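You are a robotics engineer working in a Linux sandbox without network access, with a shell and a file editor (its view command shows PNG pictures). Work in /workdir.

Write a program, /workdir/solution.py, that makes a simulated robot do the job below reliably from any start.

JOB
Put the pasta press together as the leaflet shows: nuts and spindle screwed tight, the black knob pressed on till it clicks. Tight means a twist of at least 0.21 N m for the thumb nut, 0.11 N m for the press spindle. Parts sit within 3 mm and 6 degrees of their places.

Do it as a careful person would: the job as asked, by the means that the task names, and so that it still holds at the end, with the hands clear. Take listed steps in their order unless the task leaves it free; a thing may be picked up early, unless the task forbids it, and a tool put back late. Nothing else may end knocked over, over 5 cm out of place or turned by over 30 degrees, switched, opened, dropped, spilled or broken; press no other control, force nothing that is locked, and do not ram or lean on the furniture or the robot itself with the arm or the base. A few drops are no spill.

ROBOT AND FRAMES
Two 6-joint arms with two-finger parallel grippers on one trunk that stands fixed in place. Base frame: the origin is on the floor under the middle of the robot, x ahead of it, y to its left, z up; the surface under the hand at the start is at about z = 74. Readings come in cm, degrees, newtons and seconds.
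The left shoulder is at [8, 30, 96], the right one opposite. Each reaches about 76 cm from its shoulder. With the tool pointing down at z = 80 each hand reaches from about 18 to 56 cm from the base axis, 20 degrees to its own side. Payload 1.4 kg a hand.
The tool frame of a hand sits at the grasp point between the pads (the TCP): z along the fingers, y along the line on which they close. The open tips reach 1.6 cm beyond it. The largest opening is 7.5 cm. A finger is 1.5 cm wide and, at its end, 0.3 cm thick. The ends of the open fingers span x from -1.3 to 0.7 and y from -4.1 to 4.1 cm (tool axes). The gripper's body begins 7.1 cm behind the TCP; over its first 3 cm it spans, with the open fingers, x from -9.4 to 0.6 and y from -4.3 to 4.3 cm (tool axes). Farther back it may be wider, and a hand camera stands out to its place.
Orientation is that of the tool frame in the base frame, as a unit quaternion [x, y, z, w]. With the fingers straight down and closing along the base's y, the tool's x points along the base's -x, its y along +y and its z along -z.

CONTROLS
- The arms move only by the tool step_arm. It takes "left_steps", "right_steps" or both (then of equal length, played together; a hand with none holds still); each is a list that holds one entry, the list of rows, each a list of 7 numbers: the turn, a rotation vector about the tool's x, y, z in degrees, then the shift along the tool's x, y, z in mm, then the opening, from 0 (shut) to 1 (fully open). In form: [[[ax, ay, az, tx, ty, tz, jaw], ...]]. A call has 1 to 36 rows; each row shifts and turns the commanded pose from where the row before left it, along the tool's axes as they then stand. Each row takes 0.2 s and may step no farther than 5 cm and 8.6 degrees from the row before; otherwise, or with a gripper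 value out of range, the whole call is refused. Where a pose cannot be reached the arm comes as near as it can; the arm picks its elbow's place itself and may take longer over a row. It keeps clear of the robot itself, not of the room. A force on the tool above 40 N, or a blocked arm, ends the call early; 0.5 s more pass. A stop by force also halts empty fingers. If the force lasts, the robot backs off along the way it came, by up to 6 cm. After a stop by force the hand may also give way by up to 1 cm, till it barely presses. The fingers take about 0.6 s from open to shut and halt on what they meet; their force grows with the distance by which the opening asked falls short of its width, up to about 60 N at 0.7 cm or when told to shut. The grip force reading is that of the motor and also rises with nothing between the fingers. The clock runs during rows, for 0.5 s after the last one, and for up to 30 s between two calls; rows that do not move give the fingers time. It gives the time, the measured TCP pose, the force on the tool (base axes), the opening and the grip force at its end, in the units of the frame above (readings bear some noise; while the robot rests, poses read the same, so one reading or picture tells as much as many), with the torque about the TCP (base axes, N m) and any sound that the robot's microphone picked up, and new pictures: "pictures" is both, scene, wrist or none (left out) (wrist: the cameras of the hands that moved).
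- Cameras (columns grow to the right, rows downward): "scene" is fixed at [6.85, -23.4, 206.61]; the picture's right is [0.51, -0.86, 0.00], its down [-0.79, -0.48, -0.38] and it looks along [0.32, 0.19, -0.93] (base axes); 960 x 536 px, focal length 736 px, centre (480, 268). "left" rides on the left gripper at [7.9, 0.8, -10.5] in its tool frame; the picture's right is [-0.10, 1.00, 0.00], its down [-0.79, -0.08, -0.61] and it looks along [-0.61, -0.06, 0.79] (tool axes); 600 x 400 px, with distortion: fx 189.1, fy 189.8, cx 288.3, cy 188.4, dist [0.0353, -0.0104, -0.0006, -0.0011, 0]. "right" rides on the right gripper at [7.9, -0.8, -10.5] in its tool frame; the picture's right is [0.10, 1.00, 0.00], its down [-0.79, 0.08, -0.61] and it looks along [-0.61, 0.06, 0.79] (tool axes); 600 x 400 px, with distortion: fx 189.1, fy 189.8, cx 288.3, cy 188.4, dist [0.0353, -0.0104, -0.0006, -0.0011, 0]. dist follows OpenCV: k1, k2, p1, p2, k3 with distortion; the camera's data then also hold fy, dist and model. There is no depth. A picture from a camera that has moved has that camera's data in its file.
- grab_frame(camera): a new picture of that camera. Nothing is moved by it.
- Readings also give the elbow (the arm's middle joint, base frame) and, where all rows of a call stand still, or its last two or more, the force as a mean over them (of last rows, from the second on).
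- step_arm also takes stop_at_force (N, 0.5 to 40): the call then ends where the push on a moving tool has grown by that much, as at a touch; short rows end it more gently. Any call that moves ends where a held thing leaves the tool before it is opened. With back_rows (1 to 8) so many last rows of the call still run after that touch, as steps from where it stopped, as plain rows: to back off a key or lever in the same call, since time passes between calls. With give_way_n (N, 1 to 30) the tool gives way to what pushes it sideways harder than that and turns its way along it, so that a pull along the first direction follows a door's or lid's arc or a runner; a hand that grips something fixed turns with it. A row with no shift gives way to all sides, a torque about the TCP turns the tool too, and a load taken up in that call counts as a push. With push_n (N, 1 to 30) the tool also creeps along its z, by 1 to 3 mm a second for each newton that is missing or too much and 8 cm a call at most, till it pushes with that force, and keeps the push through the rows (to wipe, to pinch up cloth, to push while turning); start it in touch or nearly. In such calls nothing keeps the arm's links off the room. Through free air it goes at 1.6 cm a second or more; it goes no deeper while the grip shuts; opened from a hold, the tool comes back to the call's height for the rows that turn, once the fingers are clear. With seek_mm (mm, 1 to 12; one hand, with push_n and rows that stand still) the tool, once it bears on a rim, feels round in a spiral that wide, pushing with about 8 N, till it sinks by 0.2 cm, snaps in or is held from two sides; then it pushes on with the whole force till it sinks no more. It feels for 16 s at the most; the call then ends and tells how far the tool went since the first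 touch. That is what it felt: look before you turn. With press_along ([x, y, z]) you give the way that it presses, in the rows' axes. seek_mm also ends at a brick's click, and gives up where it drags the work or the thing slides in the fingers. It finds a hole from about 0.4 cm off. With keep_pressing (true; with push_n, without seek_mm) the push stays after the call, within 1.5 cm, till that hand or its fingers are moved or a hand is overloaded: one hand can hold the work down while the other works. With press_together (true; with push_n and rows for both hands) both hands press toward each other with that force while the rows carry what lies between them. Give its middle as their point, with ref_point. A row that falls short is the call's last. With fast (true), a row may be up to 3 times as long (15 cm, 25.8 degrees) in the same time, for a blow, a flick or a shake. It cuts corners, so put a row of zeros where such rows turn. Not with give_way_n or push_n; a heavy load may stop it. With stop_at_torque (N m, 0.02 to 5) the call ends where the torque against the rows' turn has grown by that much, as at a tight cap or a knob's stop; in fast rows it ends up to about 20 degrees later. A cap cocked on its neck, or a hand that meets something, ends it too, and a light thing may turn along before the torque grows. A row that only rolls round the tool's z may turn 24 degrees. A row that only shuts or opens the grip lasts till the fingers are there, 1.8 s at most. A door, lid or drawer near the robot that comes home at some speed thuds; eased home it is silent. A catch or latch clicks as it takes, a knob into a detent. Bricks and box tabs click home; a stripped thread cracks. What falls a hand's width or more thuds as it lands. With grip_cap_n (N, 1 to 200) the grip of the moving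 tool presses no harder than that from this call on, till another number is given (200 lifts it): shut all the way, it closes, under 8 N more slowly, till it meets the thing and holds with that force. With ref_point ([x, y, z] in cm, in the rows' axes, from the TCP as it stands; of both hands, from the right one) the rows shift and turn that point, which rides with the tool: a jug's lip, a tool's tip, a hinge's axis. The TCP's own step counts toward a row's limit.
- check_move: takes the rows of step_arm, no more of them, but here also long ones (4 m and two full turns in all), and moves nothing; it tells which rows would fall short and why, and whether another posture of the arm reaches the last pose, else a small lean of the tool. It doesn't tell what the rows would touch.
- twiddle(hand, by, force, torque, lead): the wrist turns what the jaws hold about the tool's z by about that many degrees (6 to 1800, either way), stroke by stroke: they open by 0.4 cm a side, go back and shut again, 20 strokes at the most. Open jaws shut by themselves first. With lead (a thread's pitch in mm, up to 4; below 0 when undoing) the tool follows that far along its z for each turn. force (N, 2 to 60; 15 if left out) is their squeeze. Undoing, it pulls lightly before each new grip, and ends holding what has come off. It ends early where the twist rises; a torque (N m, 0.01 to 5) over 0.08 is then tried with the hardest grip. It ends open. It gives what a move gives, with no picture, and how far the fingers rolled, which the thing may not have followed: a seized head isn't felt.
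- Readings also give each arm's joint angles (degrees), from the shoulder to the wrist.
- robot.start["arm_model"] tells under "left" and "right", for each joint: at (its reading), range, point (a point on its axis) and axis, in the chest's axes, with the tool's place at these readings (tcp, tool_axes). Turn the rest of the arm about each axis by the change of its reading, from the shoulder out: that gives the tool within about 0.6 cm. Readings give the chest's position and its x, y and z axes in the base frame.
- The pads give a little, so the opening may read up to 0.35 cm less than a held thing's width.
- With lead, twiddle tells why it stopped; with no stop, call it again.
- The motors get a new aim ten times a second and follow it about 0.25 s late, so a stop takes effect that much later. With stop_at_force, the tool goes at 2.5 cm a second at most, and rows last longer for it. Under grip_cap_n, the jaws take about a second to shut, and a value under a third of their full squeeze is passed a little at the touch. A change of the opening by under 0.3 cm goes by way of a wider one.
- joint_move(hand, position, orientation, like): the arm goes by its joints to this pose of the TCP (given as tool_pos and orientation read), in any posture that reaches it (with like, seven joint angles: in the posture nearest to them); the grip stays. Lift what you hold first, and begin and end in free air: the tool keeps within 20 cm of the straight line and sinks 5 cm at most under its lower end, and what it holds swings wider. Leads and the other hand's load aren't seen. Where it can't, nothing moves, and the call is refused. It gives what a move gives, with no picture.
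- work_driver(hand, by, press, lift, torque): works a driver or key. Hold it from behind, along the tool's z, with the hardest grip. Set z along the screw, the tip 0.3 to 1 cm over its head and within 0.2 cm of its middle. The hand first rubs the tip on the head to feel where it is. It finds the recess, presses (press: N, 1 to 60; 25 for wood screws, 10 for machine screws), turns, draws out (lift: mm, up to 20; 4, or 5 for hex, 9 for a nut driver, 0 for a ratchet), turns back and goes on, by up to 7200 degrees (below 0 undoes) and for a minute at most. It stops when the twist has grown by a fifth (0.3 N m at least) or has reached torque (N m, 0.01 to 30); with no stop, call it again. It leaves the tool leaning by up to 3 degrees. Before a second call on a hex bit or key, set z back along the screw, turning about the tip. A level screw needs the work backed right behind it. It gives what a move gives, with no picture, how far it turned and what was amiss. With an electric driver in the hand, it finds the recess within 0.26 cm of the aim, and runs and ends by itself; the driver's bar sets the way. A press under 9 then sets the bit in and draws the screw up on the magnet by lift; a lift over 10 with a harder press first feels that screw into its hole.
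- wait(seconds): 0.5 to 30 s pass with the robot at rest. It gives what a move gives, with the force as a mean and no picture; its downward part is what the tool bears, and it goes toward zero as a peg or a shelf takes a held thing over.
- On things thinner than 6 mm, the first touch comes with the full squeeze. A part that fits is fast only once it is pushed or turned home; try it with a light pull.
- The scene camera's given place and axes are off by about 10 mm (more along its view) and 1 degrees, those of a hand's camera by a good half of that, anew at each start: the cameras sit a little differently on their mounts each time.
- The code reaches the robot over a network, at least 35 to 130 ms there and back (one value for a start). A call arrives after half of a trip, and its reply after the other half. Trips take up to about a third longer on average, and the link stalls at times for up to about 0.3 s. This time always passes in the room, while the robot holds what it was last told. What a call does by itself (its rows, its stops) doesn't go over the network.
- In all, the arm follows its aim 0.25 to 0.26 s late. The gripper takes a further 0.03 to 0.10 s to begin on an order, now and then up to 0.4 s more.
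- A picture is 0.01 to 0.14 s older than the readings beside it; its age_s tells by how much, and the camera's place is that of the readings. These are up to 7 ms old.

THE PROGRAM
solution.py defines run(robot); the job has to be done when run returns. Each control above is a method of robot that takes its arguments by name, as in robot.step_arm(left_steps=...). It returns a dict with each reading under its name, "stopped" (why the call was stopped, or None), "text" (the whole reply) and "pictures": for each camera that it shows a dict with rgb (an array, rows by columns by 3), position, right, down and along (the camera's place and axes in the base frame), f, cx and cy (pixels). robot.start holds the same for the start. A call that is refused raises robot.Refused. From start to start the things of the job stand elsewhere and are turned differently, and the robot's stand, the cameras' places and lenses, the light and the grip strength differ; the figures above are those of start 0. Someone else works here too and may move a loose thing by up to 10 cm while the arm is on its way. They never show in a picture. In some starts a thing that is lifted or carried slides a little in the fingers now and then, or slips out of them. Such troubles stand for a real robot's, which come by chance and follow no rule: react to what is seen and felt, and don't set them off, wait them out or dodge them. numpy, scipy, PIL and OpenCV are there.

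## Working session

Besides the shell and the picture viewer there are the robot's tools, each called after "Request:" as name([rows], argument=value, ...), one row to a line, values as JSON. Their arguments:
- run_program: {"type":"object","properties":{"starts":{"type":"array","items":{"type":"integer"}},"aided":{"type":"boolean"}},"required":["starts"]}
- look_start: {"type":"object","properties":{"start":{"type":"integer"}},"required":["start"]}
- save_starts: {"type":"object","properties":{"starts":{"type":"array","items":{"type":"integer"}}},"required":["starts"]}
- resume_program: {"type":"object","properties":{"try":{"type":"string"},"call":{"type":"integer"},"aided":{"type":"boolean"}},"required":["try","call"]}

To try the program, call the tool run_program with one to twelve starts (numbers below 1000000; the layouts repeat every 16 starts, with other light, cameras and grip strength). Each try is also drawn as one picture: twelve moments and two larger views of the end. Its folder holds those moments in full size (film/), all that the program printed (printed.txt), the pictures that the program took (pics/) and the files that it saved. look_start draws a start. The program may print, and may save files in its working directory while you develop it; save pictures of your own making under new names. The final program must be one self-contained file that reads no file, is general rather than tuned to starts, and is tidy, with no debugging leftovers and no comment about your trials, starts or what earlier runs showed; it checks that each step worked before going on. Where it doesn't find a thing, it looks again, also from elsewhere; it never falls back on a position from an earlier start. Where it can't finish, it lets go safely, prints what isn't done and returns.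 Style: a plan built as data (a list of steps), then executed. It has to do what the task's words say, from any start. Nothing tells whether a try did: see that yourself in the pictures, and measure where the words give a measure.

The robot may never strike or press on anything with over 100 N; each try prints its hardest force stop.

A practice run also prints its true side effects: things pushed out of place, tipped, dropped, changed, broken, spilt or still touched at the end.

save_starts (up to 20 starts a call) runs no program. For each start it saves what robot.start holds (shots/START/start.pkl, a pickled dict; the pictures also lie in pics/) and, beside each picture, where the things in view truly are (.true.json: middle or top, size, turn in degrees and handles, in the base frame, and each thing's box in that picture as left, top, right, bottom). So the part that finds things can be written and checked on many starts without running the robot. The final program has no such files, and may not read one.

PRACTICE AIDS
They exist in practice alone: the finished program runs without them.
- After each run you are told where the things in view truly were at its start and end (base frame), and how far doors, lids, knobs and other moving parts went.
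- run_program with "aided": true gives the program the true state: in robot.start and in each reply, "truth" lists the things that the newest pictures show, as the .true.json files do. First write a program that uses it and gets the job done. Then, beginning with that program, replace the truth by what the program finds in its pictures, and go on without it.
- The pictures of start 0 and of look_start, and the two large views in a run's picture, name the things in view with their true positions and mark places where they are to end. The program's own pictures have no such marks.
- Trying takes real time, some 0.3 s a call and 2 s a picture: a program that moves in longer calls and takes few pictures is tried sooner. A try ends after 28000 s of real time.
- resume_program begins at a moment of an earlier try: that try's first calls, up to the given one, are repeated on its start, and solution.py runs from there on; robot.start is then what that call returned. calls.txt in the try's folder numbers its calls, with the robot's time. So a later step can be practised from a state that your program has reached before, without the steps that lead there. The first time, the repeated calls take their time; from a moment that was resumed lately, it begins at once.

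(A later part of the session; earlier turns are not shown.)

```bash
cd /workdir; ls runs; cat runs/004*/printed.txt; df -h . | tail -1
```

```text
002_start3
003_start0
004_start0
004_start3
004_start5
004_start7
left (30, 32, 100) 0 0 [ 0.13 -0.21 -0.24] [-0.1  0.1  0.1] [1.2, -0.3, 0.9] [-5.  3. 97. 80. 90. -0.]
right (30, -32, 100) 0 0 [ 0.1  -0.01 -0.18] [0.  0.2 0.2] [0.5, 1.0, 0.6] [-5.  3. 97. 80. 90. -0.]
left (45, 22, 98) 0 0 [-1.3  0.9  0.3] [-0.3 -0.7  1.8] [-2.7, 1.9, -1.5] [12. 43. 46. 91. 90.  0.]
left (52, 22, 98) 0 20 [-1.2   0.83 -0.38] [0.1 0.6 1.1] [1.6, 0.0, 0.6] [10. 37. 55. 68. 90. -0.]
left (56, 22, 94) 0 30 [-1.16  0.96 -0.34] [-0.   0.4  1.2] [2.1, -0.5, 0.3] [ 9. 35. 70. 45. 90.  0.]
left (42, 5, 102) 0 20 [-0.94  0.87  0.16] [-0.4 -0.7  1.1] [-2.0, 1.2, -1.7] [35. 31. 55. 74. 90. -0.]
left (48, -2, 102) 0 40 [-0.83  1.02  0.77] [-0.5 -0.8  1.5] [-0.5, 1.0, 0.6] [37. 32. 61. 47. 90. -0.]
left (48, -2, 102) 20 40 [-0.77  1.02  0.32] [-0.4 -0.6  0.9] [-0.6, 0.3, 0.0] [ 40.  34.  57.  51. 105.  18.]
left (48, -2, 102) -20 40 [-0.82  0.8   0.53] [-0.4 -1.   1.6] [1.3, 0.4, 0.1] [ 34.  34.  57.  51.  75. -18.]
left (41, 3, 100) 0 15 [-0.84  0.86  0.26] [-0.4 -0.7  1.1] [-1.8, 1.2, 0.0] [38. 38. 49. 78. 90. -0.]
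left (41, 3, 91) 0 15 [-0.74  0.76 -0.2 ] [ 0.1 -0.   1.2] [1.9, -1.4, 0.0] [38. 35. 74. 56. 90. -0.]
left (41, 3, 91) 0 30 [-0.81  0.81 -0.31] [0.1 0.1 1.2] [0.9, -0.9, 0.5] [38. 21. 97. 31. 90.  0.]
left (41, 3, 91) 0 45 [-0.81  0.81 -0.35] [0.3 0.4 1.4] [1.4, -0.6, -0.9] [ 38.  12. 117.   6.  90.  -0.]
left (41, 3, 91) 35 30 [-0.83  0.8   0.14] [-0.4 -0.5  0.9] [-0.4, 0.3, 0.5] [ 41.  25.  92.  39. 108.  35.]
left (41, 3, 91) -35 30 [-0.89  0.75  0.07] [-0.  -0.6  1.7] [-1.5, 2.1, 0.3] [ 34.  25.  92.  39.  72. -35.]
left (41, -5, 91) 35 35 [-0.69  0.88  0.29] [-0.4 -0.5  0.8] [-1.1, 1.4, -0.6] [ 49.  33.  81.  38. 111.  34.]
left (42, -5, 86) 35 35 [-0.62  0.52  0.58] [-0.6 -0.7  0.9] [-0.5, 1.2, 1.4] [ 48.  38.  85.  29. 111.  34.]
left (42, -5, 83) 35 25 [-0.61  0.63  0.48] [ 0.1 -1.   0.9] [-2.0, 2.9, 0.2] [ 46.  46.  75.  39. 105.  34.]
left (42, -5, 86) 35 35 [-0.55  0.83 -0.49] [0.1 0.3 1.4] [0.6, -2.2, -0.9] [ 48.  38.  85.  29. 111.  34.]
left (41, 3, 91) 0 30 [-0.66  0.55 -0.48] [ 0.  -0.   1.5] [0.8, -1.5, 0.0] [38. 21. 97. 31. 90.  0.]
left (40, 7, 100) 0 30 [-1.01  0.76 -0.7 ] [0.5 0.5 1.2] [-0.2, -0.4, -1.6] [34. 12. 89. 49. 90.  0.]
left (30, 32, 100) 0 0 [-1.42  0.43 -0.08] [-0.2 -0.6  1.5] [-0.9, -0.7, -0.2] [-5.  3. 97. 80. 90. -0.]
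right (45, -22, 98) 0 0 [-0.24 -0.4   0.05] [ 0.6 -2.7 -1.4] [-4.6, -1.8, -2.2] [12. 43. 46. 91. 90.  0.]
right (52, -22, 98) 0 20 [-0.9  -0.44 -0.46] [ 0.1  0.5 -0.8] [2.4, 0.6, 0.0] [10. 37. 55. 68. 90. -0.]
right (56, -22, 94) 0 30 [-0.88 -0.41 -0.46] [ 0.1  0.6 -0.6] [2.9, 0.2, 0.2] [ 9. 35. 70. 45. 90.  0.]
right (42, -15, 102) 0 20 [-0.66 -0.51 -0.7 ] [-0.1 -0.1 -0.8] [0.1, -0.5, 0.0] [23. 18. 74. 68. 90.  0.]
right (48, -8, 102) 0 40 [-0.8  -0.7   0.14] [ 0.  -0.4 -1.1] [-1.2, 0.2, 0.2] [28. 18. 81. 41. 90. -0.]
right (48, -8, 102) 20 40 [-0.78 -0.46  0.13] [ 0.3 -0.6 -1. ] [-0.1, 0.1, -1.1] [ 24.  20.  78.  45.  75. -18.]
right (48, -8, 102) -20 40 [-0.76 -0.69  0.1 ] [ 0.4 -0.7 -0.5] [-1.5, -1.1, -1.0] [ 31.  20.  78.  45. 105.  18.]
right (41, -13, 100) 0 15 [-0.84 -0.45 -0.01] [-0.  -0.9 -1. ] [-2.0, 0.2, -1.5] [26. 22. 72. 70. 90.  0.]
right (41, -13, 91) 0 15 [-0.64 -0.28  0.45] [ 0.1 -1.3 -1. ] [1.3, 0.2, 1.6] [26. 23. 92. 50. 90.  0.]
right (41, -13, 91) 0 30 [-0.67 -0.37 -0.31] [-0.2  0.2 -1.1] [1.2, 1.2, 0.2] [ 26.  10. 112.  28.  90.   0.]
right (41, -13, 91) 0 45 [-0.69 -0.43 -0.35] [-0.2  0.2 -1.1] [1.3, 0.9, 1.0] [ 26.   1. 129.   5.  90.   0.]
right (41, -13, 91) 35 30 [-0.77 -0.43 -0.11] [ 0.  -0.9 -1.3] [-0.6, -0.5, 0.8] [ 22.  13. 107.  35.  72. -35.]
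right (41, -13, 91) -35 30 [-0.72 -0.49 -0.09] [ 0.2 -0.7 -0.6] [-0.4, -0.8, 0.3] [ 30.  13. 107.  35. 108.  35.]
right (41, -5, 91) -35 35 [-0.69 -0.57  0.01] [ 0.5 -0.3 -1.1] [-0.3, -0.4, 0.3] [ 41.  19. 101.  31. 112.  35.]
right (42, -5, 86) -35 35 [-0.56 -0.19  0.36] [ 0.7 -0.9 -0.5] [0.9, -0.9, 0.6] [ 40.  25. 106.  21. 112.  34.]
right (42, -5, 83) -35 25 [-0.47 -0.4   0.24] [ 0.4 -1.2 -0.6] [-1.5, -1.5, 0.5] [ 37.  33.  98.  29. 105.  35.]
right (42, -5, 86) -35 35 [-0.49 -0.52 -0.48] [-0.2  0.3 -1. ] [1.5, 0.9, -0.7] [ 40.  25. 106.  21. 112.  34.]
right (41, -13, 91) 0 30 [-0.43 -0.34 -0.23] [ 0.1 -1.  -1.1] [1.0, 1.1, 0.6] [ 26.  10. 112.  28.  90.   0.]
right (40, -17, 100) 0 30 [-0.83 -0.41 -0.73] [-0.4  0.  -0.6] [0.5, 0.7, -0.6] [ 21.   2. 100.  48.  90.  -0.]
right (30, -32, 100) 0 0 [-1.12 -0.09 -0.27] [-0.  -0.5 -0.7] [-0.7, 0.0, -1.1] [-5.  3. 97. 80. 90. -0.]
right (48.5, -38.0, 93) 0 25 [-1.28 -0.28  0.01] [ 0.1 -0.3 -0.5] [-0.8, 1.1, 0.9] [-11.  23.  90.  43.  90.   0.]
right (48.5, -38.0, 89) 0 25 [-0.85 -0.37  0.41] [ 0.  -0.9 -0.5] [0.0, -0.9, 1.0] [-11.  25.  96.  34.  90.   0.]
right (48.5, -38.0, 89) -40 25 [-1.05 -0.61  0.06] [ 0.3 -0.9 -0.6] [-2.1, -0.3, -0.2] [ -8.  27.  91.  42. 107.  40.]
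right (51.5, -38.0, 89) 0 0 [-1.2  -0.49 -0.04] [-0.2 -0.1 -1. ] [-3.6, 1.1, -1.7] [-10.  67.  22.  91.  90.  -0.]
right (48.5, -38.0, 89) 0 25 [-0.98 -0.43 -0.38] [ 0.4  0.  -0.7] [3.7, -0.3, -0.8] [-11.  25.  96.  34.  90.   0.]
right (48.5, -38.0, 84) 0 25 [-0.73 -0.46  0.57] [ 0.  -1.1 -0.6] [-0.3, 0.1, 1.2] [-11.  29. 102.  24.  90.   0.]
right (48.5, -38.0, 93) 0 25 [-1.07 -0.43 -0.68] [ 0.3  0.  -0.7] [0.6, 0.9, -1.8] [-11.  23.  90.  43.  90.   0.]
right (62.2, -25.4, 90) 0 30 [-0.74 -0.81  0.64] [ 0.3 -1.3 -1.2] [-2.0, -0.5, -0.2] [ 5. 53. 49. 48. 90.  0.]
right (62.2, -25.4, 82) 0 25 [-0.97 -0.84  0.46] [ 0.2 -0.4 -1.1] [-0.5, -0.4, 0.3] [ 5. 61. 49. 44. 90. -0.]
right (62.2, -25.4, 79) 0 20 [-0.54 -0.8   0.67] [ 0.2 -1.4 -0.8] [-2.3, -0.3, 0.1] [ 5. 72. 34. 54. 90. -0.]
right (62.2, -25.4, 90) 0 30 [-0.95 -0.78 -0.85] [ 0.1  0.5 -0.8] [2.6, -0.2, -0.4] [ 5. 53. 49. 48. 90.  0.]
left (30, 32, 100) 0 0 [-0.23 -0.15 -0.27] [ 0.1  0.8 -0.4] [0.1, -0.6, -1.9] [-5.  3. 97. 80. 90. -0.]
right (30, -32, 100) 0 0 [-0.03 -0.05 -0.61] [-0.1  0.9 -0.1] [0.4, 0.6, -0.8] [-5.  3. 97. 80. 90. -0.]
left (45, 22, 98) 0 0 [-1.11  0.56  0.08] [-0.3 -0.9  1.3] [-3.0, 1.1, -2.1] [12. 43. 46. 91. 90.  0.]
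left (52, 22, 98) 0 20 [-0.86  0.41 -0.57] [-0.1  0.4  0.5] [2.6, -1.1, -0.1] [10. 37. 55. 68. 90. -0.]
left (56, 22, 94) 0 30 [-1.    0.53 -0.51] [-0.1  0.4  0.6] [1.0, -0.5, 0.7] [ 9. 35. 70. 45. 90.  0.]
left (42, 5, 102) 0 20 [-0.54  0.58 -0.15] [-0.5 -0.7  0.7] [-2.1, 0.7, -1.1] [35. 31. 55. 74. 90. -0.]
left (48, -2, 102) 0 40 [-0.5   0.72  0.25] [-0.5 -0.4  0.7] [-0.8, 1.7, -0.2] [37. 32. 61. 47. 90. -0.]
left (48, -2, 102) 20 40 [-0.47  0.59  0.09] [-0.5 -0.8  0.5] [0.2, 0.0, 0.4] [ 40.  34.  57.  51. 105.  18.]
left (48, -2, 102) -20 40 [-0.62  0.54  0.74] [-0.6 -1.   1. ] [-1.8, 1.7, -1.0] [ 34.  34.  57.  51.  75. -18.]
left (41, 3, 100) 0 15 [-0.51  0.65  0.23] [-0.5 -0.6  0.4] [0.9, 0.0, 0.2] [38. 38. 49. 78. 90. -0.]
left (41, 3, 91) 0 15 [-0.56  0.65 -0.29] [ 0.  -0.   0.6] [0.4, -1.5, 0.5] [38. 35. 74. 56. 90. -0.]
left (41, 3, 91) 0 30 [-0.53  0.66 -0.42] [0.2 0.2 0.6] [1.1, -0.4, 0.6] [38. 21. 97. 31. 90.  0.]
left (41, 3, 91) 0 45 [-0.45  0.59 -0.41] [0.1 0.1 0.8] [1.3, -1.2, -0.6] [ 38.  12. 117.   6.  90.  -0.]
left (41, 3, 91) 35 30 [-0.64  0.65  0.15] [-0.5 -0.3  0.4] [-2.2, 0.5, -1.0] [ 41.  25.  92.  39. 108.  35.]
left (41, 3, 91) -35 30 [-0.67  0.41  0.17] [-0.2 -0.5  0.8] [-0.8, 0.7, 0.7] [ 34.  25.  92.  39.  72. -35.]
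left (41, -5, 91) 35 35 [-0.46  0.5   0.18] [-0.5 -0.6  0.6] [-1.5, 1.6, 0.2] [ 49.  33.  81.  38. 111.  34.]
left (42, -5, 86) 35 35 [-0.54  0.16  0.74] [-0.7 -0.9  0.3] [-0.2, 0.2, 1.1] [ 48.  38.  85.  29. 111.  34.]
left (42, -5, 83) 35 25 [-0.46  0.33  0.42] [-0.3 -1.1  0.5] [-0.7, 0.8, 0.0] [ 46.  46.  75.  39. 105.  34.]
left (42, -5, 86) 35 35 [-0.35  0.67 -0.57] [-0.   0.6  1.1] [1.8, -1.4, -0.1] [ 48.  38.  85.  29. 111.  34.]
left (41, 3, 91) 0 30 [-0.44  0.37 -0.35] [-0.3 -0.5  0.8] [1.5, -1.0, 0.1] [38. 21. 97. 31. 90.  0.]
left (40, 7, 100) 0 30 [-0.9   0.32 -0.82] [0.2 0.3 0.5] [-0.4, 0.0, -0.1] [34. 12. 89. 49. 90.  0.]
left (30, 32, 100) 0 0 [-1.01  0.27 -0.37] [-0.4 -1.   0.7] [-0.8, -0.1, 0.4] [-5.  3. 97. 80. 90. -0.]
right (45, -22, 98) 0 0 [-1.26 -1.1   0.22] [ 0.1 -0.3 -1.8] [0.5, -0.4, 0.4] [12. 43. 46. 91. 90.  0.]
right (52, -22, 98) 0 20 [-1.24 -1.13 -0.38] [-0.   0.7 -1.6] [1.8, 0.8, 1.0] [10. 37. 55. 68. 90. -0.]
right (56, -22, 94) 0 30 [-1.27 -1.09 -0.36] [-0.   0.5 -1.2] [1.5, 0.9, 0.5] [ 9. 35. 70. 45. 90.  0.]
right (42, -15, 102) 0 20 [-0.97 -0.93 -0.79] [-0.4  0.5 -1.3] [1.1, -0.7, -0.4] [23. 18. 74. 68. 90.  0.]
right (48, -8, 102) 0 40 [-0.74 -1.21  0.33] [ 0.2 -0.2 -1.5] [0.1, -0.3, 0.7] [28. 18. 81. 41. 90. -0.]
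right (48, -8, 102) 20 40 [-0.97 -0.92  0.25] [ 0.3 -0.5 -1.4] [-1.5, -0.2, -0.5] [ 24.  20.  78.  45.  75. -18.]
right (48, -8, 102) -20 40 [-0.77 -1.11  0.25] [ 0.5 -0.5 -1.1] [-1.1, -1.3, -1.2] [ 31.  20.  78.  45. 105.  18.]
right (41, -13, 100) 0 15 [-1.29 -0.7   0.21] [ 0.3 -0.7 -1.2] [-1.2, -1.8, -1.7] [26. 22. 72. 70. 90.  0.]
right (41, -13, 91) 0 15 [-1.05 -0.67  0.58] [ 0.2 -0.8 -1.3] [-1.7, -1.1, 0.1] [26. 23. 92. 50. 90.  0.]
right (41, -13, 91) 0 30 [-0.95 -0.61 -0.11] [-0.2  0.3 -1.4] [1.2, 1.9, 0.2] [ 26.  10. 112.  28.  90.   0.]
right (41, -13, 91) 0 45 [-1.05 -0.64 -0.17] [-0.   0.5 -1.4] [1.1, 0.2, -0.3] [ 26.   1. 129.   5.  90.   0.]
right (41, -13, 91) 35 30 [-1.27 -0.78  0.  ] [ 0.2 -0.6 -1.6] [-1.8, -0.2, 0.4] [ 22.  13. 107.  35.  72. -35.]
right (41, -13, 91) -35 30 [-1.12 -0.87  0.09] [ 0.3 -0.4 -1.1] [-0.8, -0.3, -1.3] [ 30.  13. 107.  35. 108.  35.]
right (41, -5, 91) -35 35 [-1.09 -0.97 -0.03] [ 0.3  0.5 -1.4] [-1.9, -0.5, -0.9] [ 41.  19. 101.  31. 112.  35.]
right (42, -5, 86) -35 35 [-0.68 -0.58  0.6 ] [ 0.8 -0.5 -1.1] [-0.5, 0.6, 0.6] [ 40.  25. 106.  21. 112.  34.]
right (42, -5, 83) -35 25 [-0.65 -0.69  0.33] [ 0.3 -0.8 -1.1] [-1.2, -1.8, -0.2] [ 37.  33.  98.  29. 105.  35.]
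right (42, -5, 86) -35 35 [-0.6  -0.91 -0.37] [-0.2  0.4 -1.5] [1.2, 0.6, -0.3] [ 40.  25. 106.  21. 112.  34.]
right (41, -13, 91) 0 30 [-0.97 -0.81 -0.47] [-0.2  0.3 -1.5] [0.1, 0.4, -0.8] [ 26.  10. 112.  28.  90.   0.]
right (40, -17, 100) 0 30 [-1.08 -0.67 -0.59] [-0.3  0.7 -1.3] [-0.3, 0.6, -1.7] [ 21.   2. 100.  48.  90.  -0.]
right (30, -32, 100) 0 0 [-1.42 -0.29 -0.29] [ 0.3 -0.5 -1.7] [-1.2, 0.7, -0.5] [-5.  3. 97. 80. 90. -0.]
right (48.5, -38.0, 93) 0 25 [-1.93 -0.7  -0.01] [-0.2  0.4 -0.8] [-1.1, -0.1, -0.4] [-11.  23.  90.  43.  90.   0.]
right (48.5, -38.0, 89) 0 25 [-1.45 -0.85  0.55] [-0.4 -0.4 -0.9] [0.3, 0.2, 1.5] [-11.  25.  96.  34.  90.   0.]
right (48.5, -38.0, 89) -40 25 [-1.65 -0.94  0.19] [ 0.4 -0.7 -0.9] [-2.1, -1.0, -0.9] [ -8.  27.  91.  42. 107.  40.]
right (51.5, -38.0, 89) 0 0 [-1.49 -0.93  0.61] [-0.3 -0.9 -1.6] [-0.7, -0.6, 0.1] [-10.  67.  22.  91.  90.  -0.]
right (48.5, -38.0, 89) 0 25 [-1.27 -0.77 -0.27] [-0.1  0.4 -1.1] [1.7, -0.6, -0.6] [-11.  25.  96.  34.  90.   0.]
right (48.5, -38.0, 84) 0 25 [-1.17 -0.87  0.86] [-0.2 -0.6 -1.3] [-0.7, 1.2, 1.0] [-11.  29. 102.  24.  90.   0.]
right (48.5, -38.0, 93) 0 25 [-1.53 -0.92 -0.63] [ 0.   0.7 -1.3] [-0.6, -0.1, -1.3] [-11.  23.  90.  43.  90.   0.]
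right (53.6, -27.6, 90) 0 30 [-1.53 -1.2   0.08] [ 0.1 -0.4 -1.1] [-1.0, -1.1, 0.0] [ 3. 29. 88. 32. 90.  0.]
right (53.6, -27.6, 82) 0 25 [-1.34 -1.24  0.31] [ 0.1 -0.7 -1.2] [-0.3, -0.5, 0.8] [ 3. 39. 90. 26. 90.  0.]
right (53.6, -27.6, 79) 0 20 [-1.4  -1.19  0.23] [ 0.2 -0.6 -1.2] [-2.2, 0.1, 0.4] [ 3. 46. 84. 30. 90.  0.]
right (53.6, -27.6, 90) 0 30 [-1.41 -1.21 -0.62] [-0.1  0.6 -1.2] [1.8, 0.2, -0.2] [ 3. 29. 88. 32. 90.  0.]
left (30, 32, 100) 0 0 [-0.07 -0.17 -0.38] [ 0.1  0.8 -0.3] [0.6, -0.4, -1.0] [-5.  3. 97. 80. 90. -0.]
right (30, -32, 100) 0 0 [-0.06  0.01 -0.49] [0.  0.7 0.1] [-0.5, 0.2, -1.3] [-5.  3. 97. 80. 90. -0.]
left (45, 22, 98) 0 0 [-1.3   0.86  0.33] [-0.3 -0.8  1.6] [-2.3, 1.0, -1.1] [12. 43. 46. 91. 90.  0.]
left (52, 22, 98) 0 20 [-1.29  0.73 -0.33] [-0.1  0.5  1.2] [2.0, 0.5, 0.4] [10. 37. 55. 68. 90. -0.]
left (56, 22, 94) 0 30 [-1.29  0.77 -0.59] [-0.2  0.9  1.1] [1.9, -0.1, 1.1] [ 9. 35. 70. 45. 90.  0.]
left (42, 5, 102) 0 20 [-0.89  0.75  0.29] [-0.5 -0.5  1.3] [-2.2, 0.7, -1.8] [35. 31. 55. 74. 90. -0.]
left (48, -2, 102) 0 40 [-0.81  1.06  0.71] [-0.5 -0.4  1.6] [-0.3, -0.3, 1.0] [37. 32. 61. 47. 90. -0.]
left (48, -2, 102) 20 40 [-0.7   0.95  0.31] [-0.6 -0.6  1. ] [-1.3, -0.1, -0.7] [ 40.  34.  57.  51. 105.  18.]
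left (48, -2, 102) -20 40 [-0.83  0.84  0.16] [-0.2 -0.5  1.6] [-1.3, 1.5, -0.4] [ 34.  34.  57.  51.  75. -18.]
left (41, 3, 100) 0 15 [-0.71  0.69  0.31] [-0.7 -0.6  1. ] [-0.4, 1.5, -0.3] [38. 38. 49. 78. 90. -0.]
left (41, 3, 91) 0 15 [-0.72  0.64 -0.16] [-0.2  0.1  1. ] [1.3, -0.3, 0.4] [38. 35. 74. 56. 90. -0.]
left (41, 3, 91) 0 30 [-0.77  0.76 -0.3 ] [0.2 0.6 1.2] [1.7, -2.6, -0.5] [38. 21. 97. 31. 90.  0.]
left (41, 3, 91) 0 45 [-0.76  0.75 -0.3 ] [0.3 0.3 1.3] [1.8, -1.3, -0.1] [ 38.  12. 117.   6.  90.  -0.]
left (41, 3, 91) 35 30 [-0.87  0.73  0.15] [-0.8 -0.3  0.8] [-1.7, 1.5, 0.2] [ 41.  25.  92.  39. 108.  35.]
left (41, 3, 91) -35 30 [-0.89  0.7   0.15] [-0.2 -0.7  1.5] [-1.6, -0.1, 0.2] [ 34.  25.  92.  39.  72. -35.]
left (41, -5, 91) 35 35 [-0.57  0.8   0.32] [-0.8 -0.3  1.1] [0.1, 1.6, -0.3] [ 49.  33.  81.  38. 111.  34.]
left (42, -5, 86) 35 35 [-0.7   0.28  0.72] [-0.7 -0.4  0.6] [-0.7, 0.7, 0.6] [ 48.  38.  85.  29. 111.  34.]
left (42, -5, 83) 35 25 [-0.59  0.6   0.46] [-0.4 -0.9  1. ] [-0.8, 2.3, 0.9] [ 46.  46.  75.  39. 105.  34.]
left (42, -5, 86) 35 35 [-0.59  0.71 -0.39] [0.  0.4 1.5] [1.5, -1.0, -0.8] [ 48.  38.  85.  29. 111.  34.]
left (41, 3, 91) 0 30 [-0.71  0.56 -0.32] [-0.1 -0.1  1.6] [0.3, -0.2, 0.6] [38. 21. 97. 31. 90.  0.]
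left (40, 7, 100) 0 30 [-1.06  0.7  -0.71] [0.6 0.5 1.1] [-0.1, -0.4, -1.4] [34. 12. 89. 49. 90.  0.]
left (30, 32, 100) 0 0 [-1.24  0.44 -0.04] [-0.3 -0.8  1.4] [-0.1, 0.1, 0.1] [-5.  3. 97. 80. 90. -0.]
right (45, -22, 98) 0 0 [-0.82 -0.7   0.09] [ 0.4 -0.9 -1.2] [-3.9, -1.2, -1.7] [12. 43. 46. 91. 90.  0.]
right (52, -22, 98) 0 20 [-0.9  -0.47 -0.55] [-0.   0.4 -0.5] [1.0, 1.0, 0.9] [10. 37. 55. 68. 90. -0.]
right (56, -22, 94) 0 30 [-0.84 -0.4  -0.49] [ 0.2  0.1 -0.6] [2.1, 0.2, 0.7] [ 9. 35. 70. 45. 90.  0.]
right (42, -15, 102) 0 20 [-0.78 -0.51 -0.85] [-0.2  0.4 -0.4] [0.0, -0.4, -0.9] [23. 18. 74. 68. 90.  0.]
right (48, -8, 102) 0 40 [-0.77 -0.58  0.13] [ 0.4 -0.2 -0.8] [0.9, -0.3, 0.4] [28. 18. 81. 41. 90. -0.]
right (48, -8, 102) 20 40 [-0.83 -0.47  0.14] [ 0.4 -0.9 -1.2] [-2.3, -0.3, -1.1] [ 24.  20.  78.  45.  75. -18.]
right (48, -8, 102) -20 40 [-0.69 -0.58  0.19] [ 0.6 -0.8 -0.5] [-0.2, -0.6, -0.2] [ 31.  20.  78.  45. 105.  18.]
right (41, -13, 100) 0 15 [-0.81 -0.45  0.04] [ 0.1 -1.  -0.9] [-1.9, -1.0, -0.4] [26. 22. 72. 70. 90.  0.]
right (41, -13, 91) 0 15 [-0.64 -0.41  0.32] [ 0.1 -1.2 -0.9] [0.0, 1.0, 0.0] [26. 23. 92. 50. 90.  0.]
right (41, -13, 91) 0 30 [-0.65 -0.4  -0.28] [-0.1  0.3 -0.9] [1.6, 0.0, 0.2] [ 26.  10. 112.  28.  90.   0.]
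right (41, -13, 91) 0 45 [-0.72 -0.42 -0.32] [ 0.1  0.2 -0.9] [2.1, 0.8, -0.1] [ 26.   1. 129.   5.  90.   0.]
right (41, -13, 91) 35 30 [-0.83 -0.5  -0.16] [ 0.  -0.7 -1.1] [-1.5, -0.7, 0.2] [ 22.  13. 107.  35.  72. -35.]
right (41, -13, 91) -35 30 [-0.78 -0.49 -0.16] [ 0.2 -0.6 -0.3] [-1.0, -1.6, -1.0] [ 30.  13. 107.  35. 108.  35.]
right (41, -5, 91) -35 35 [-0.91 -0.64 -0.11] [ 0.1  0.2 -1. ] [-1.4, -1.1, 0.2] [ 41.  19. 101.  31. 112.  35.]
right (42, -5, 86) -35 35 [-0.58 -0.11  0.4 ] [ 0.9 -0.9 -0.6] [0.6, 0.2, 0.7] [ 40.  25. 106.  21. 112.  34.]
right (42, -5, 83) -35 25 [-0.56 -0.38  0.12] [ 0.4 -1.  -0.6] [-1.6, -0.9, -0.8] [ 37.  33.  98.  29. 105.  35.]
right (42, -5, 86) -35 35 [-0.55 -0.45 -0.53] [ 0.2  0.2 -0.8] [1.3, 0.6, -1.1] [ 40.  25. 106.  21. 112.  34.]
right (41, -13, 91) 0 30 [-0.66 -0.34 -0.49] [-0.1 -0.3 -1.1] [-0.2, 0.0, -1.8] [ 26.  10. 112.  28.  90.   0.]
right (40, -17, 100) 0 30 [-0.85 -0.41 -0.77] [-0.2  0.2 -0.7] [-0.7, 0.1, -1.0] [ 21.   2. 100.  48.  90.  -0.]
right (30, -32, 100) 0 0 [-1.05 -0.12 -0.34] [ 0.1 -0.7 -0.9] [0.0, 0.8, -0.3] [-5.  3. 97. 80. 90. -0.]
right (48.5, -38.0, 93) 0 25 [-1.08 -0.38  0.01] [-0.2 -0.5 -0.4] [0.0, 1.2, 0.0] [-11.  23.  90.  43.  90.   0.]
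right (48.5, -38.0, 89) 0 25 [-0.91 -0.51  0.35] [-0.3 -1.  -0.6] [0.1, 0.6, 0.1] [-11.  25.  96.  34.  90.   0.]
right (48.5, -38.0, 89) -40 25 [-1.05 -0.56 -0.03] [ 0.4 -0.7 -0.7] [-2.2, 0.2, -1.1] [ -8.  27.  91.  42. 107.  40.]
right (51.5, -38.0, 89) 0 0 [-0.95 -0.53  0.24] [-0.2 -0.8 -0.8] [-2.8, 0.5, -0.4] [-10.  67.  22.  91.  90.  -0.]
right (48.5, -38.0, 89) 0 25 [-0.96 -0.41 -0.49] [ 0.   0.2 -0.5] [2.0, 0.3, 0.8] [-11.  25.  96.  34.  90.   0.]
right (48.5, -38.0, 84) 0 25 [-0.71 -0.51  0.41] [-0.2 -0.9 -0.6] [0.1, -0.4, 1.3] [-11.  29. 102.  24.  90.   0.]
right (48.5, -38.0, 93) 0 25 [-1.11 -0.44 -0.82] [ 0.2  0.3 -0.6] [-1.1, -0.3, -1.0] [-11.  23.  90.  43.  90.   0.]
right (58.1, -29.9, 90) 0 30 [-0.94 -0.71  0.3 ] [ 0.2 -1.  -1. ] [0.2, -0.6, 0.6] [ 0. 40. 71. 39. 90.  0.]
right (58.1, -29.9, 82) 0 25 [-0.77 -0.72  0.37] [ 0.  -1.  -0.8] [-0.4, -0.3, 0.3] [ 0. 49. 73. 33. 90. -0.]
right (58.1, -29.9, 79) 0 20 [-0.84 -0.73  0.15] [ 0.  -1.  -0.8] [-1.8, -0.3, 0.5] [ 0. 56. 65. 39. 90. -0.]
right (58.1, -29.9, 90) 0 30 [-0.79 -0.71 -0.55] [ 0.1 -0.2 -0.8] [0.9, -0.4, -1.4] [ 0. 40. 71. 39. 90.  0.]
left (30, 32, 100) 0 0 [ 0.21 -0.09 -0.1 ] [-0.1  0.5 -0.2] [-0.2, -0.8, 0.0] [-5.  3. 97. 80. 90. -0.]
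right (30, -32, 100) 0 0 [ 0.08  0.05 -0.2 ] [-0.2  0.7  0.3] [0.3, -0.6, -0.7] [-5.  3. 97. 80. 90. -0.]
left (45, 22, 98) 0 0 [-1.66  1.13  0.53] [-0.1 -0.6  1.7] [-2.2, 0.5, -0.9] [12. 43. 46. 91. 90.  0.]
left (52, 22, 98) 0 20 [-1.4   0.71 -0.43] [-0.   0.6  1.1] [0.9, -1.8, -0.3] [10. 37. 55. 68. 90. -0.]
left (56, 22, 94) 0 30 [-1.53  0.95 -0.26] [-0.1  0.5  1.5] [1.7, 0.3, 0.3] [ 9. 35. 70. 45. 90.  0.]
left (42, 5, 102) 0 20 [-0.87  0.58  0.2 ] [-0.3 -0.5  1. ] [-1.8, 0.5, -1.5] [35. 31. 55. 74. 90. -0.]
left (48, -2, 102) 0 40 [-0.8   1.2   0.65] [-0.8 -0.3  1.6] [-0.3, -0.1, 0.8] [37. 32. 61. 47. 90. -0.]
left (48, -2, 102) 20 40 [-0.8   1.13  0.29] [-0.5 -0.5  1. ] [-1.0, 0.9, -0.9] [ 40.  34.  57.  51. 105.  18.]
left (48, -2, 102) -20 40 [-0.93  0.92  0.34] [-0.3 -0.6  1.7] [-1.9, 0.4, -0.8] [ 34.  34.  57.  51.  75. -18.]
left (41, 3, 100) 0 15 [-1.04  0.87  0.35] [-0.4 -0.4  1.2] [-0.3, 1.4, -1.0] [38. 38. 49. 78. 90. -0.]
left (41, 3, 91) 0 15 [-0.82  0.61  0.17] [-0.4 -0.3  1.4] [0.4, -0.7, 0.5] [38. 35. 74. 56. 90. -0.]
left (41, 3, 91) 0 30 [-0.82  0.83 -0.38] [0.2 0.3 1.5] [1.4, -0.6, 0.4] [38. 21. 97. 31. 90.  0.]
left (41, 3, 91) 0 45 [-0.84  0.86 -0.23] [-0.   0.4  1.5] [1.4, -0.9, 0.5] [ 38.  12. 117.   6.  90.  -0.]
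left (41, 3, 91) 35 30 [-0.89  0.93  0.18] [-0.4 -0.6  1. ] [-1.0, 1.2, -0.1] [ 41.  25.  92.  39. 108.  35.]
left (41, 3, 91) -35 30 [-0.99  0.86  0.2 ] [ 0.2 -0.4  1.6] [-2.0, -0.3, -0.3] [ 34.  25.  92.  39.  72. -35.]
left (41, -5, 91) 35 35 [-0.67  1.11  0.38] [-0.5 -0.2  0.8] [-1.7, 2.5, -1.1] [ 49.  33.  81.  38. 111.  34.]
left (42, -5, 86) 35 35 [-0.76  0.56  0.94] [-0.5 -0.6  1. ] [-0.4, -0.7, 0.5] [ 48.  38.  85.  29. 111.  34.]
left (42, -5, 83) 35 25 [-0.74  0.84  0.48] [-0.2 -0.7  1.4] [-2.4, 1.7, 0.5] [ 46.  46.  75.  39. 105.  34.]
left (42, -5, 86) 35 35 [-0.78  0.93 -0.59] [0.2 0.6 1.5] [1.2, -1.8, 0.5] [ 48.  38.  85.  29. 111.  34.]
left (41, 3, 91) 0 30 [-0.86  0.62 -0.19] [ 0.1 -0.5  1.8] [0.7, -1.1, -0.6] [38. 21. 97. 31. 90.  0.]
left (40, 7, 100) 0 30 [-1.32  0.71 -0.58] [0.5 0.2 1.1] [0.8, -0.2, -1.9] [34. 12. 89. 49. 90.  0.]
left (30, 32, 100) 0 0 [-1.76  0.54  0.26] [-0.3 -0.5  1.7] [-1.0, 0.2, -1.2] [-5.  3. 97. 80. 90. -0.]
right (45, -22, 98) 0 0 [-0.14 -0.59  0.19] [ 0.7 -3.8 -1.5] [-2.0, -0.7, -0.2] [12. 43. 46. 91. 90.  0.]
right (52, -22, 98) 0 20 [-1.24 -0.73 -0.38] [-0.1  0.7 -0.9] [2.1, 0.0, 0.4] [10. 37. 55. 68. 90. -0.]
right (56, -22, 94) 0 30 [-1.27 -0.95 -0.47] [-0.1  0.8 -1. ] [2.0, -0.2, -0.7] [ 9. 35. 70. 45. 90.  0.]
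right (42, -15, 102) 0 20 [-0.75 -0.67 -0.49] [-0.1  0.1 -1. ] [0.6, 0.0, 0.0] [23. 18. 74. 68. 90.  0.]
right (48, -8, 102) 0 40 [-0.88 -1.02  0.26] [ 0.  -0.2 -1.6] [-0.3, 0.7, 1.0] [28. 18. 81. 41. 90. -0.]
right (48, -8, 102) 20 40 [-0.91 -0.84  0.13] [ 0.1 -0.4 -1.6] [-1.8, -0.1, -0.6] [ 24.  20.  78.  45.  75. -18.]
right (48, -8, 102) -20 40 [-0.96 -0.88  0.15] [ 0.4 -0.7 -0.7] [-1.4, -1.7, -0.5] [ 31.  20.  78.  45. 105.  18.]
right (41, -13, 100) 0 15 [-1.21 -0.64 -0.09] [-0.3 -0.8 -1.4] [-2.2, 0.0, -1.0] [26. 22. 72. 70. 90.  0.]
right (41, -13, 91) 0 15 [-0.83 -0.61  0.52] [-0.  -1.3 -1.4] [0.1, 0.7, 0.0] [26. 23. 92. 50. 90.  0.]
right (41, -13, 91) 0 30 [-0.97 -0.61 -0.3 ] [-0.5  0.5 -1.3] [2.1, 0.4, -0.3] [ 26.  10. 112.  28.  90.   0.]
right (41, -13, 91) 0 45 [-0.94 -0.64 -0.35] [-0.5  0.5 -1.3] [1.3, 1.1, -0.8] [ 26.   1. 129.   5.  90.   0.]
right (41, -13, 91) 35 30 [-0.98 -0.64 -0.06] [-0.1 -0.7 -1.4] [-1.8, -0.8, 0.2] [ 22.  13. 107.  35.  72. -35.]
right (41, -13, 91) -35 30 [-1.02 -0.69 -0.13] [ 0.4 -0.3 -0.8] [-1.2, -0.4, 0.1] [ 30.  13. 107.  35. 108.  35.]
right (41, -5, 91) -35 35 [-0.98 -0.75 -0.03] [ 0.3  0.2 -1. ] [-1.1, -1.0, -0.4] [ 41.  19. 101.  31. 112.  35.]
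right (42, -5, 86) -35 35 [-0.86 -0.13  0.54] [ 0.7 -0.6 -0.8] [-0.1, -0.9, 0.1] [ 40.  25. 106.  21. 112.  34.]
right (42, -5, 83) -35 25 [-0.83 -0.48  0.36] [ 0.2 -1.  -0.9] [-0.9, -1.8, 0.0] [ 37.  33.  98.  29. 105.  35.]
right (42, -5, 86) -35 35 [-0.86 -0.55 -0.46] [-0.2  0.4 -1.2] [0.9, 0.4, 0.1] [ 40.  25. 106.  21. 112.  34.]
right (41, -13, 91) 0 30 [-0.99 -0.42 -0.39] [-0.5 -0.4 -1.2] [0.1, 0.9, 0.3] [ 26.  10. 112.  28.  90.   0.]
right (40, -17, 100) 0 30 [-1.1  -0.21 -0.75] [-0.5  0.5 -0.9] [0.2, 0.5, -0.8] [ 21.   2. 100.  48.  90.  -0.]
right (30, -32, 100) 0 0 [-1.38 -0.25 -0.13] [ 0.1 -0.6 -1.1] [-0.6, 0.5, -0.6] [-5.  3. 97. 80. 90. -0.]
right (48.5, -38.0, 93) 0 25 [-1.73 -0.51  0.22] [-0.1 -0.1 -0.8] [-1.1, 0.7, -0.7] [-11.  23.  90.  43.  90.   0.]
right (48.5, -38.0, 89) 0 25 [-1.15 -0.65  0.7 ] [-0.2 -0.9 -0.8] [0.3, 0.6, 0.0] [-11.  25.  96.  34.  90.   0.]
right (48.5, -38.0, 89) -40 25 [-1.46 -0.77  0.17] [ 0.1 -0.7 -0.9] [-2.4, -0.6, 0.0] [ -8.  27.  91.  42. 107.  40.]
right (51.5, -38.0, 89) 0 0 [-1.1  -0.75  0.29] [-0.7 -1.4 -1.2] [-4.4, 1.1, -0.4] [-10.  67.  22.  91.  90.  -0.]
right (48.5, -38.0, 89) 0 25 [-1.13 -0.61 -0.39] [ 0.2  0.1 -0.8] [2.4, 0.5, 0.4] [-11.  25.  96.  34.  90.   0.]
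right (48.5, -38.0, 84) 0 25 [-0.96 -0.68  0.36] [ 0. -1. -1.] [0.4, 0.0, 0.8] [-11.  29. 102.  24.  90.   0.]
right (48.5, -38.0, 93) 0 25 [-1.45 -0.6  -0.68] [ 0.3  0.4 -0.9] [0.2, 0.2, -0.9] [-11.  23.  90.  43.  90.   0.]
right (64.2, -26.5, 90) 0 30 [-1.2  -1.31 -0.08] [-0.2 -0.3 -1.4] [-5.2, -0.2, -1.4] [ 3. 62. 31. 57. 90.  0.]
right (64.2, -26.5, 82) 0 25 [-1.2  -1.05  0.79] [-0.2 -0.8 -1.2] [-3.6, -0.9, -0.1] [ 3. 71. 31. 53. 90.  0.]
far right (64.2, -26.5, 79) 0 20
right (64.2, -26.5, 90) 0 30 [-1.34 -1.11 -0.55] [-0.1  0.5 -1.1] [0.8, 0.3, 0.2] [ 3. 62. 31. 57. 90.  0.]
/dev/vda        252G  1.7G   80G   3% /
```

```bash
cd /workdir && cat > tmp/mont.py <<'EOF'
import sys,pickle,cv2,numpy as np
log=pickle.load(open(sys.argv[1]+'/log.pkl','rb'))
ims=[]
for a in sys.argv[2:]:
    i=int(a.rstrip('o')); r=log[i]; h=r['hand']
    if a.endswith('o'): h={'left':'right','right':'left'}[h]
    im=np.ascontiguousarray(r['pictures'][h]['rgb'][::-1,::-1,::-1]).astype(np.uint8)
    cv2.putText(im,a,(5,20),0,0.7,(255,255,0),2); ims.append(im)
while len(ims)%3: ims.append(ims[0]*0)
cv2.imwrite('tmp/a.png',np.vstack([np.hstack(ims[i:i+3]) for i in range(0,len(ims),3)]))
print(len(log))
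EOF
python3 tmp/mont.py runs/004_start5 3 5 6 9 10 11 12 16 17 18 20o 26
```

```text
53
```

View /workdir/tmp/a.png

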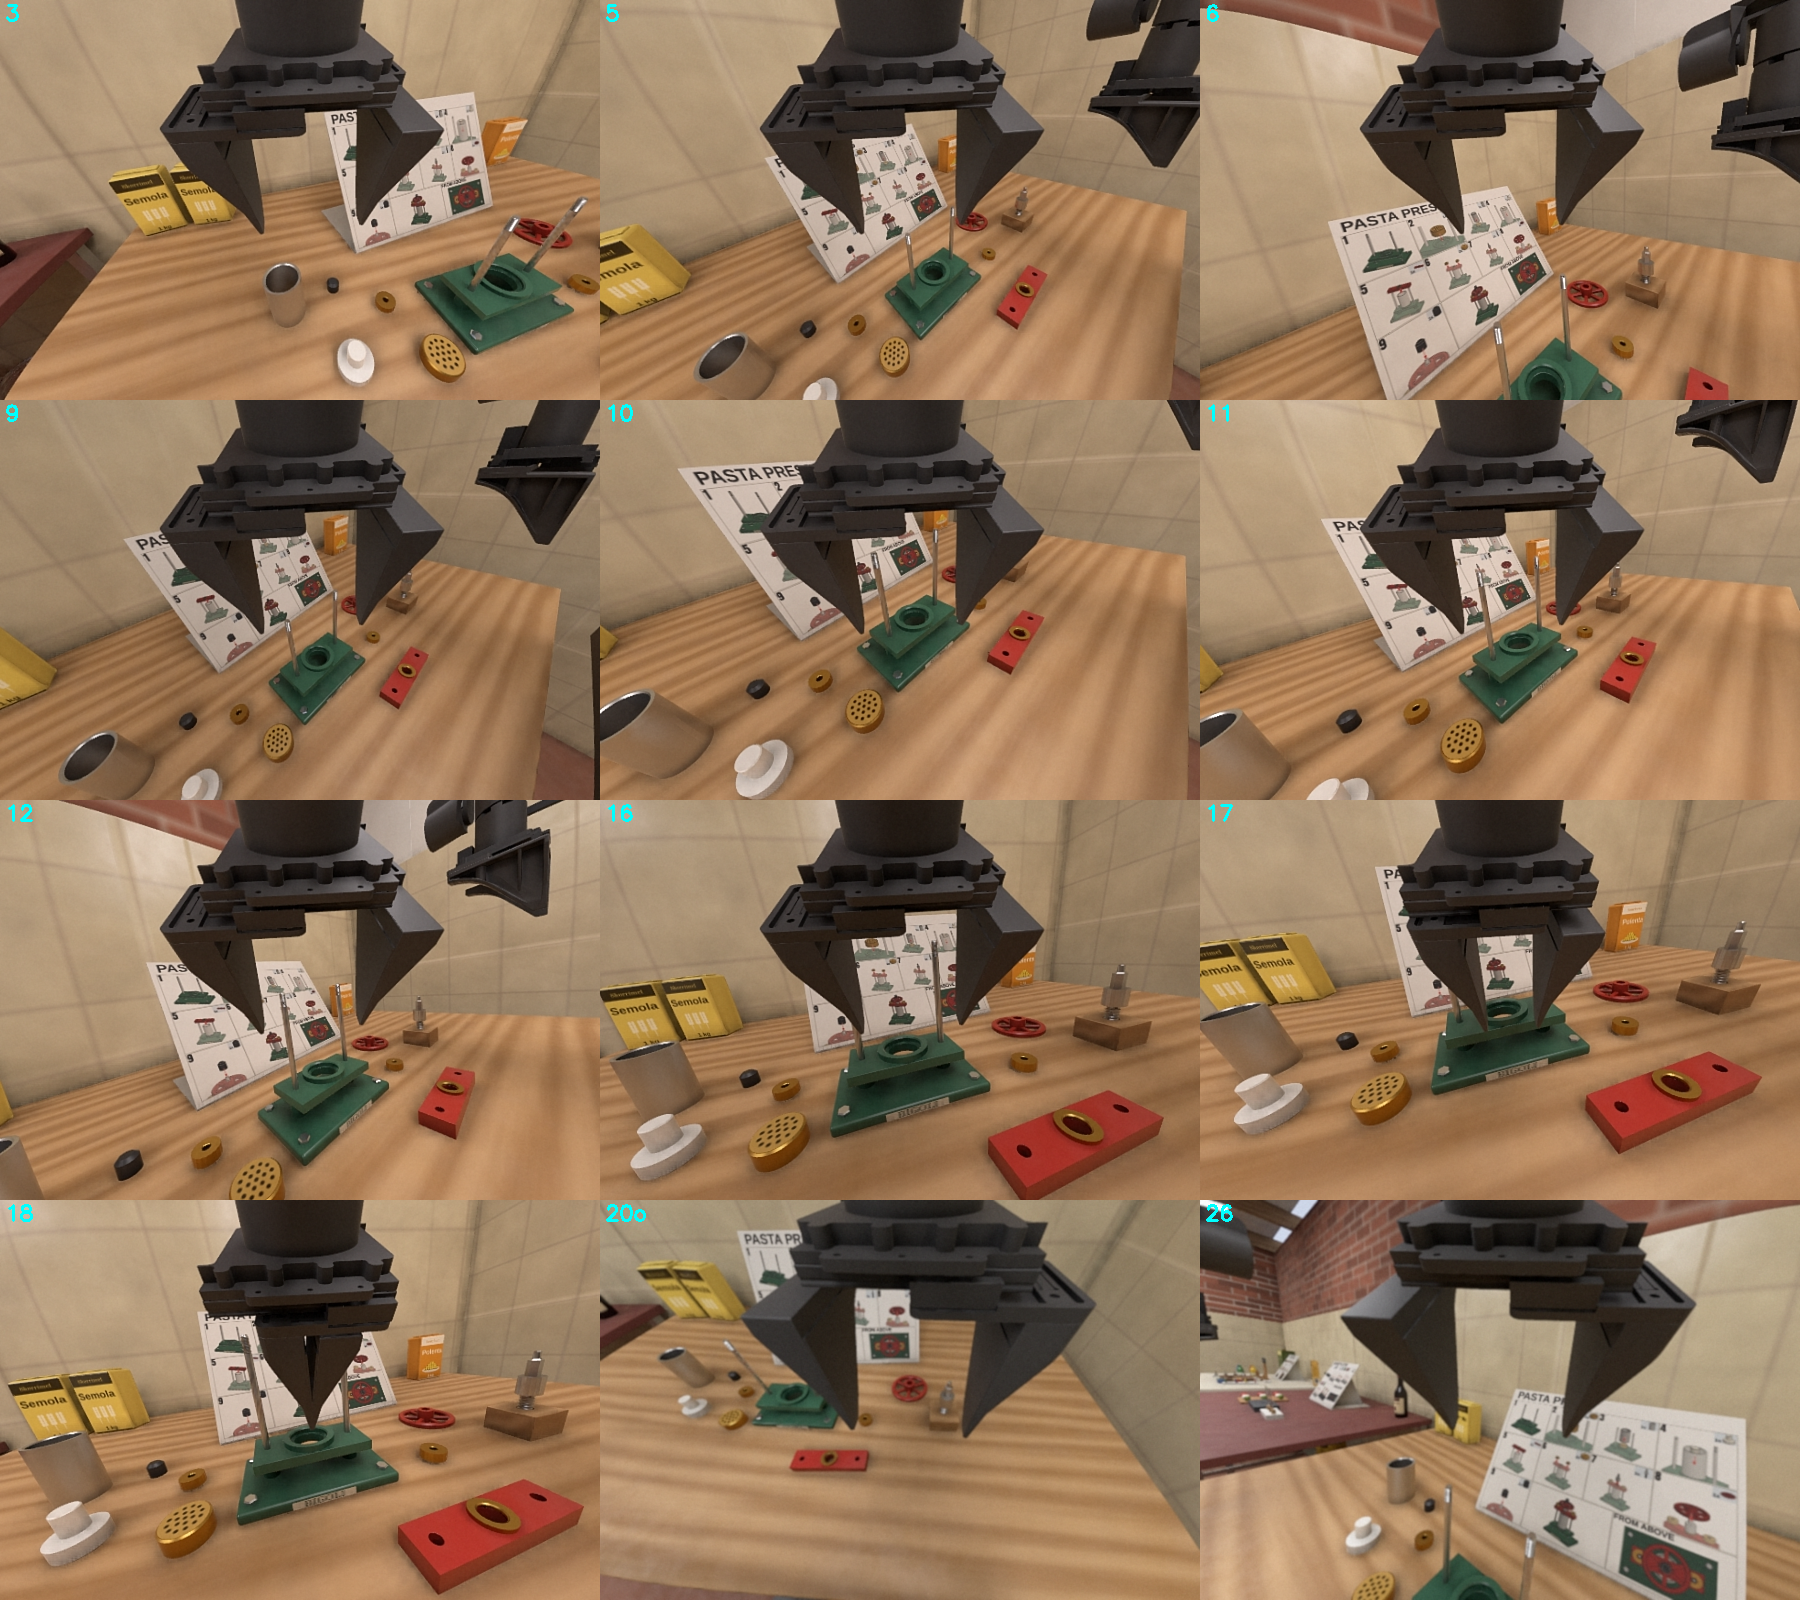

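```bash
cd /workdir && cat > tmp/crop.py <<'EOF'
import sys,pickle,cv2,numpy as np
ims=[]
L={}
for a in sys.argv[1:]:
    run,i,x,y,w=a.split(','); x,y,w=int(x),int(y),int(w)
    if run not in L: L[run]=pickle.load(open(f'runs/004_start{run}/log.pkl','rb'))
    r=L[run][int(i)]; h=r['hand']
    im=np.ascontiguousarray(r['pictures'][h]['rgb'][::-1,::-1,::-1]).astype(np.uint8)
    im=cv2.resize(cv2.getRectSubPix(im,(w,w),(x,y)),(520,520),interpolation=cv2.INTER_CUBIC)
    cv2.putText(im,a,(5,20),0,0.6,(255,255,0),1); ims.append(im)
while len(ims)%3: ims.append(ims[0]*0)
cv2.imwrite('tmp/a.png',np.vstack([np.hstack(ims[i:i+3]) for i in range(0,len(ims),3)]))
EOF
python3 tmp/crop.py 7,47,310,240,150 3,45,310,215,120 3,51,310,245,150 5,18,310,230,210 7,26,280,330,140 0,51,310,245,150
```

```text
(no output)
```

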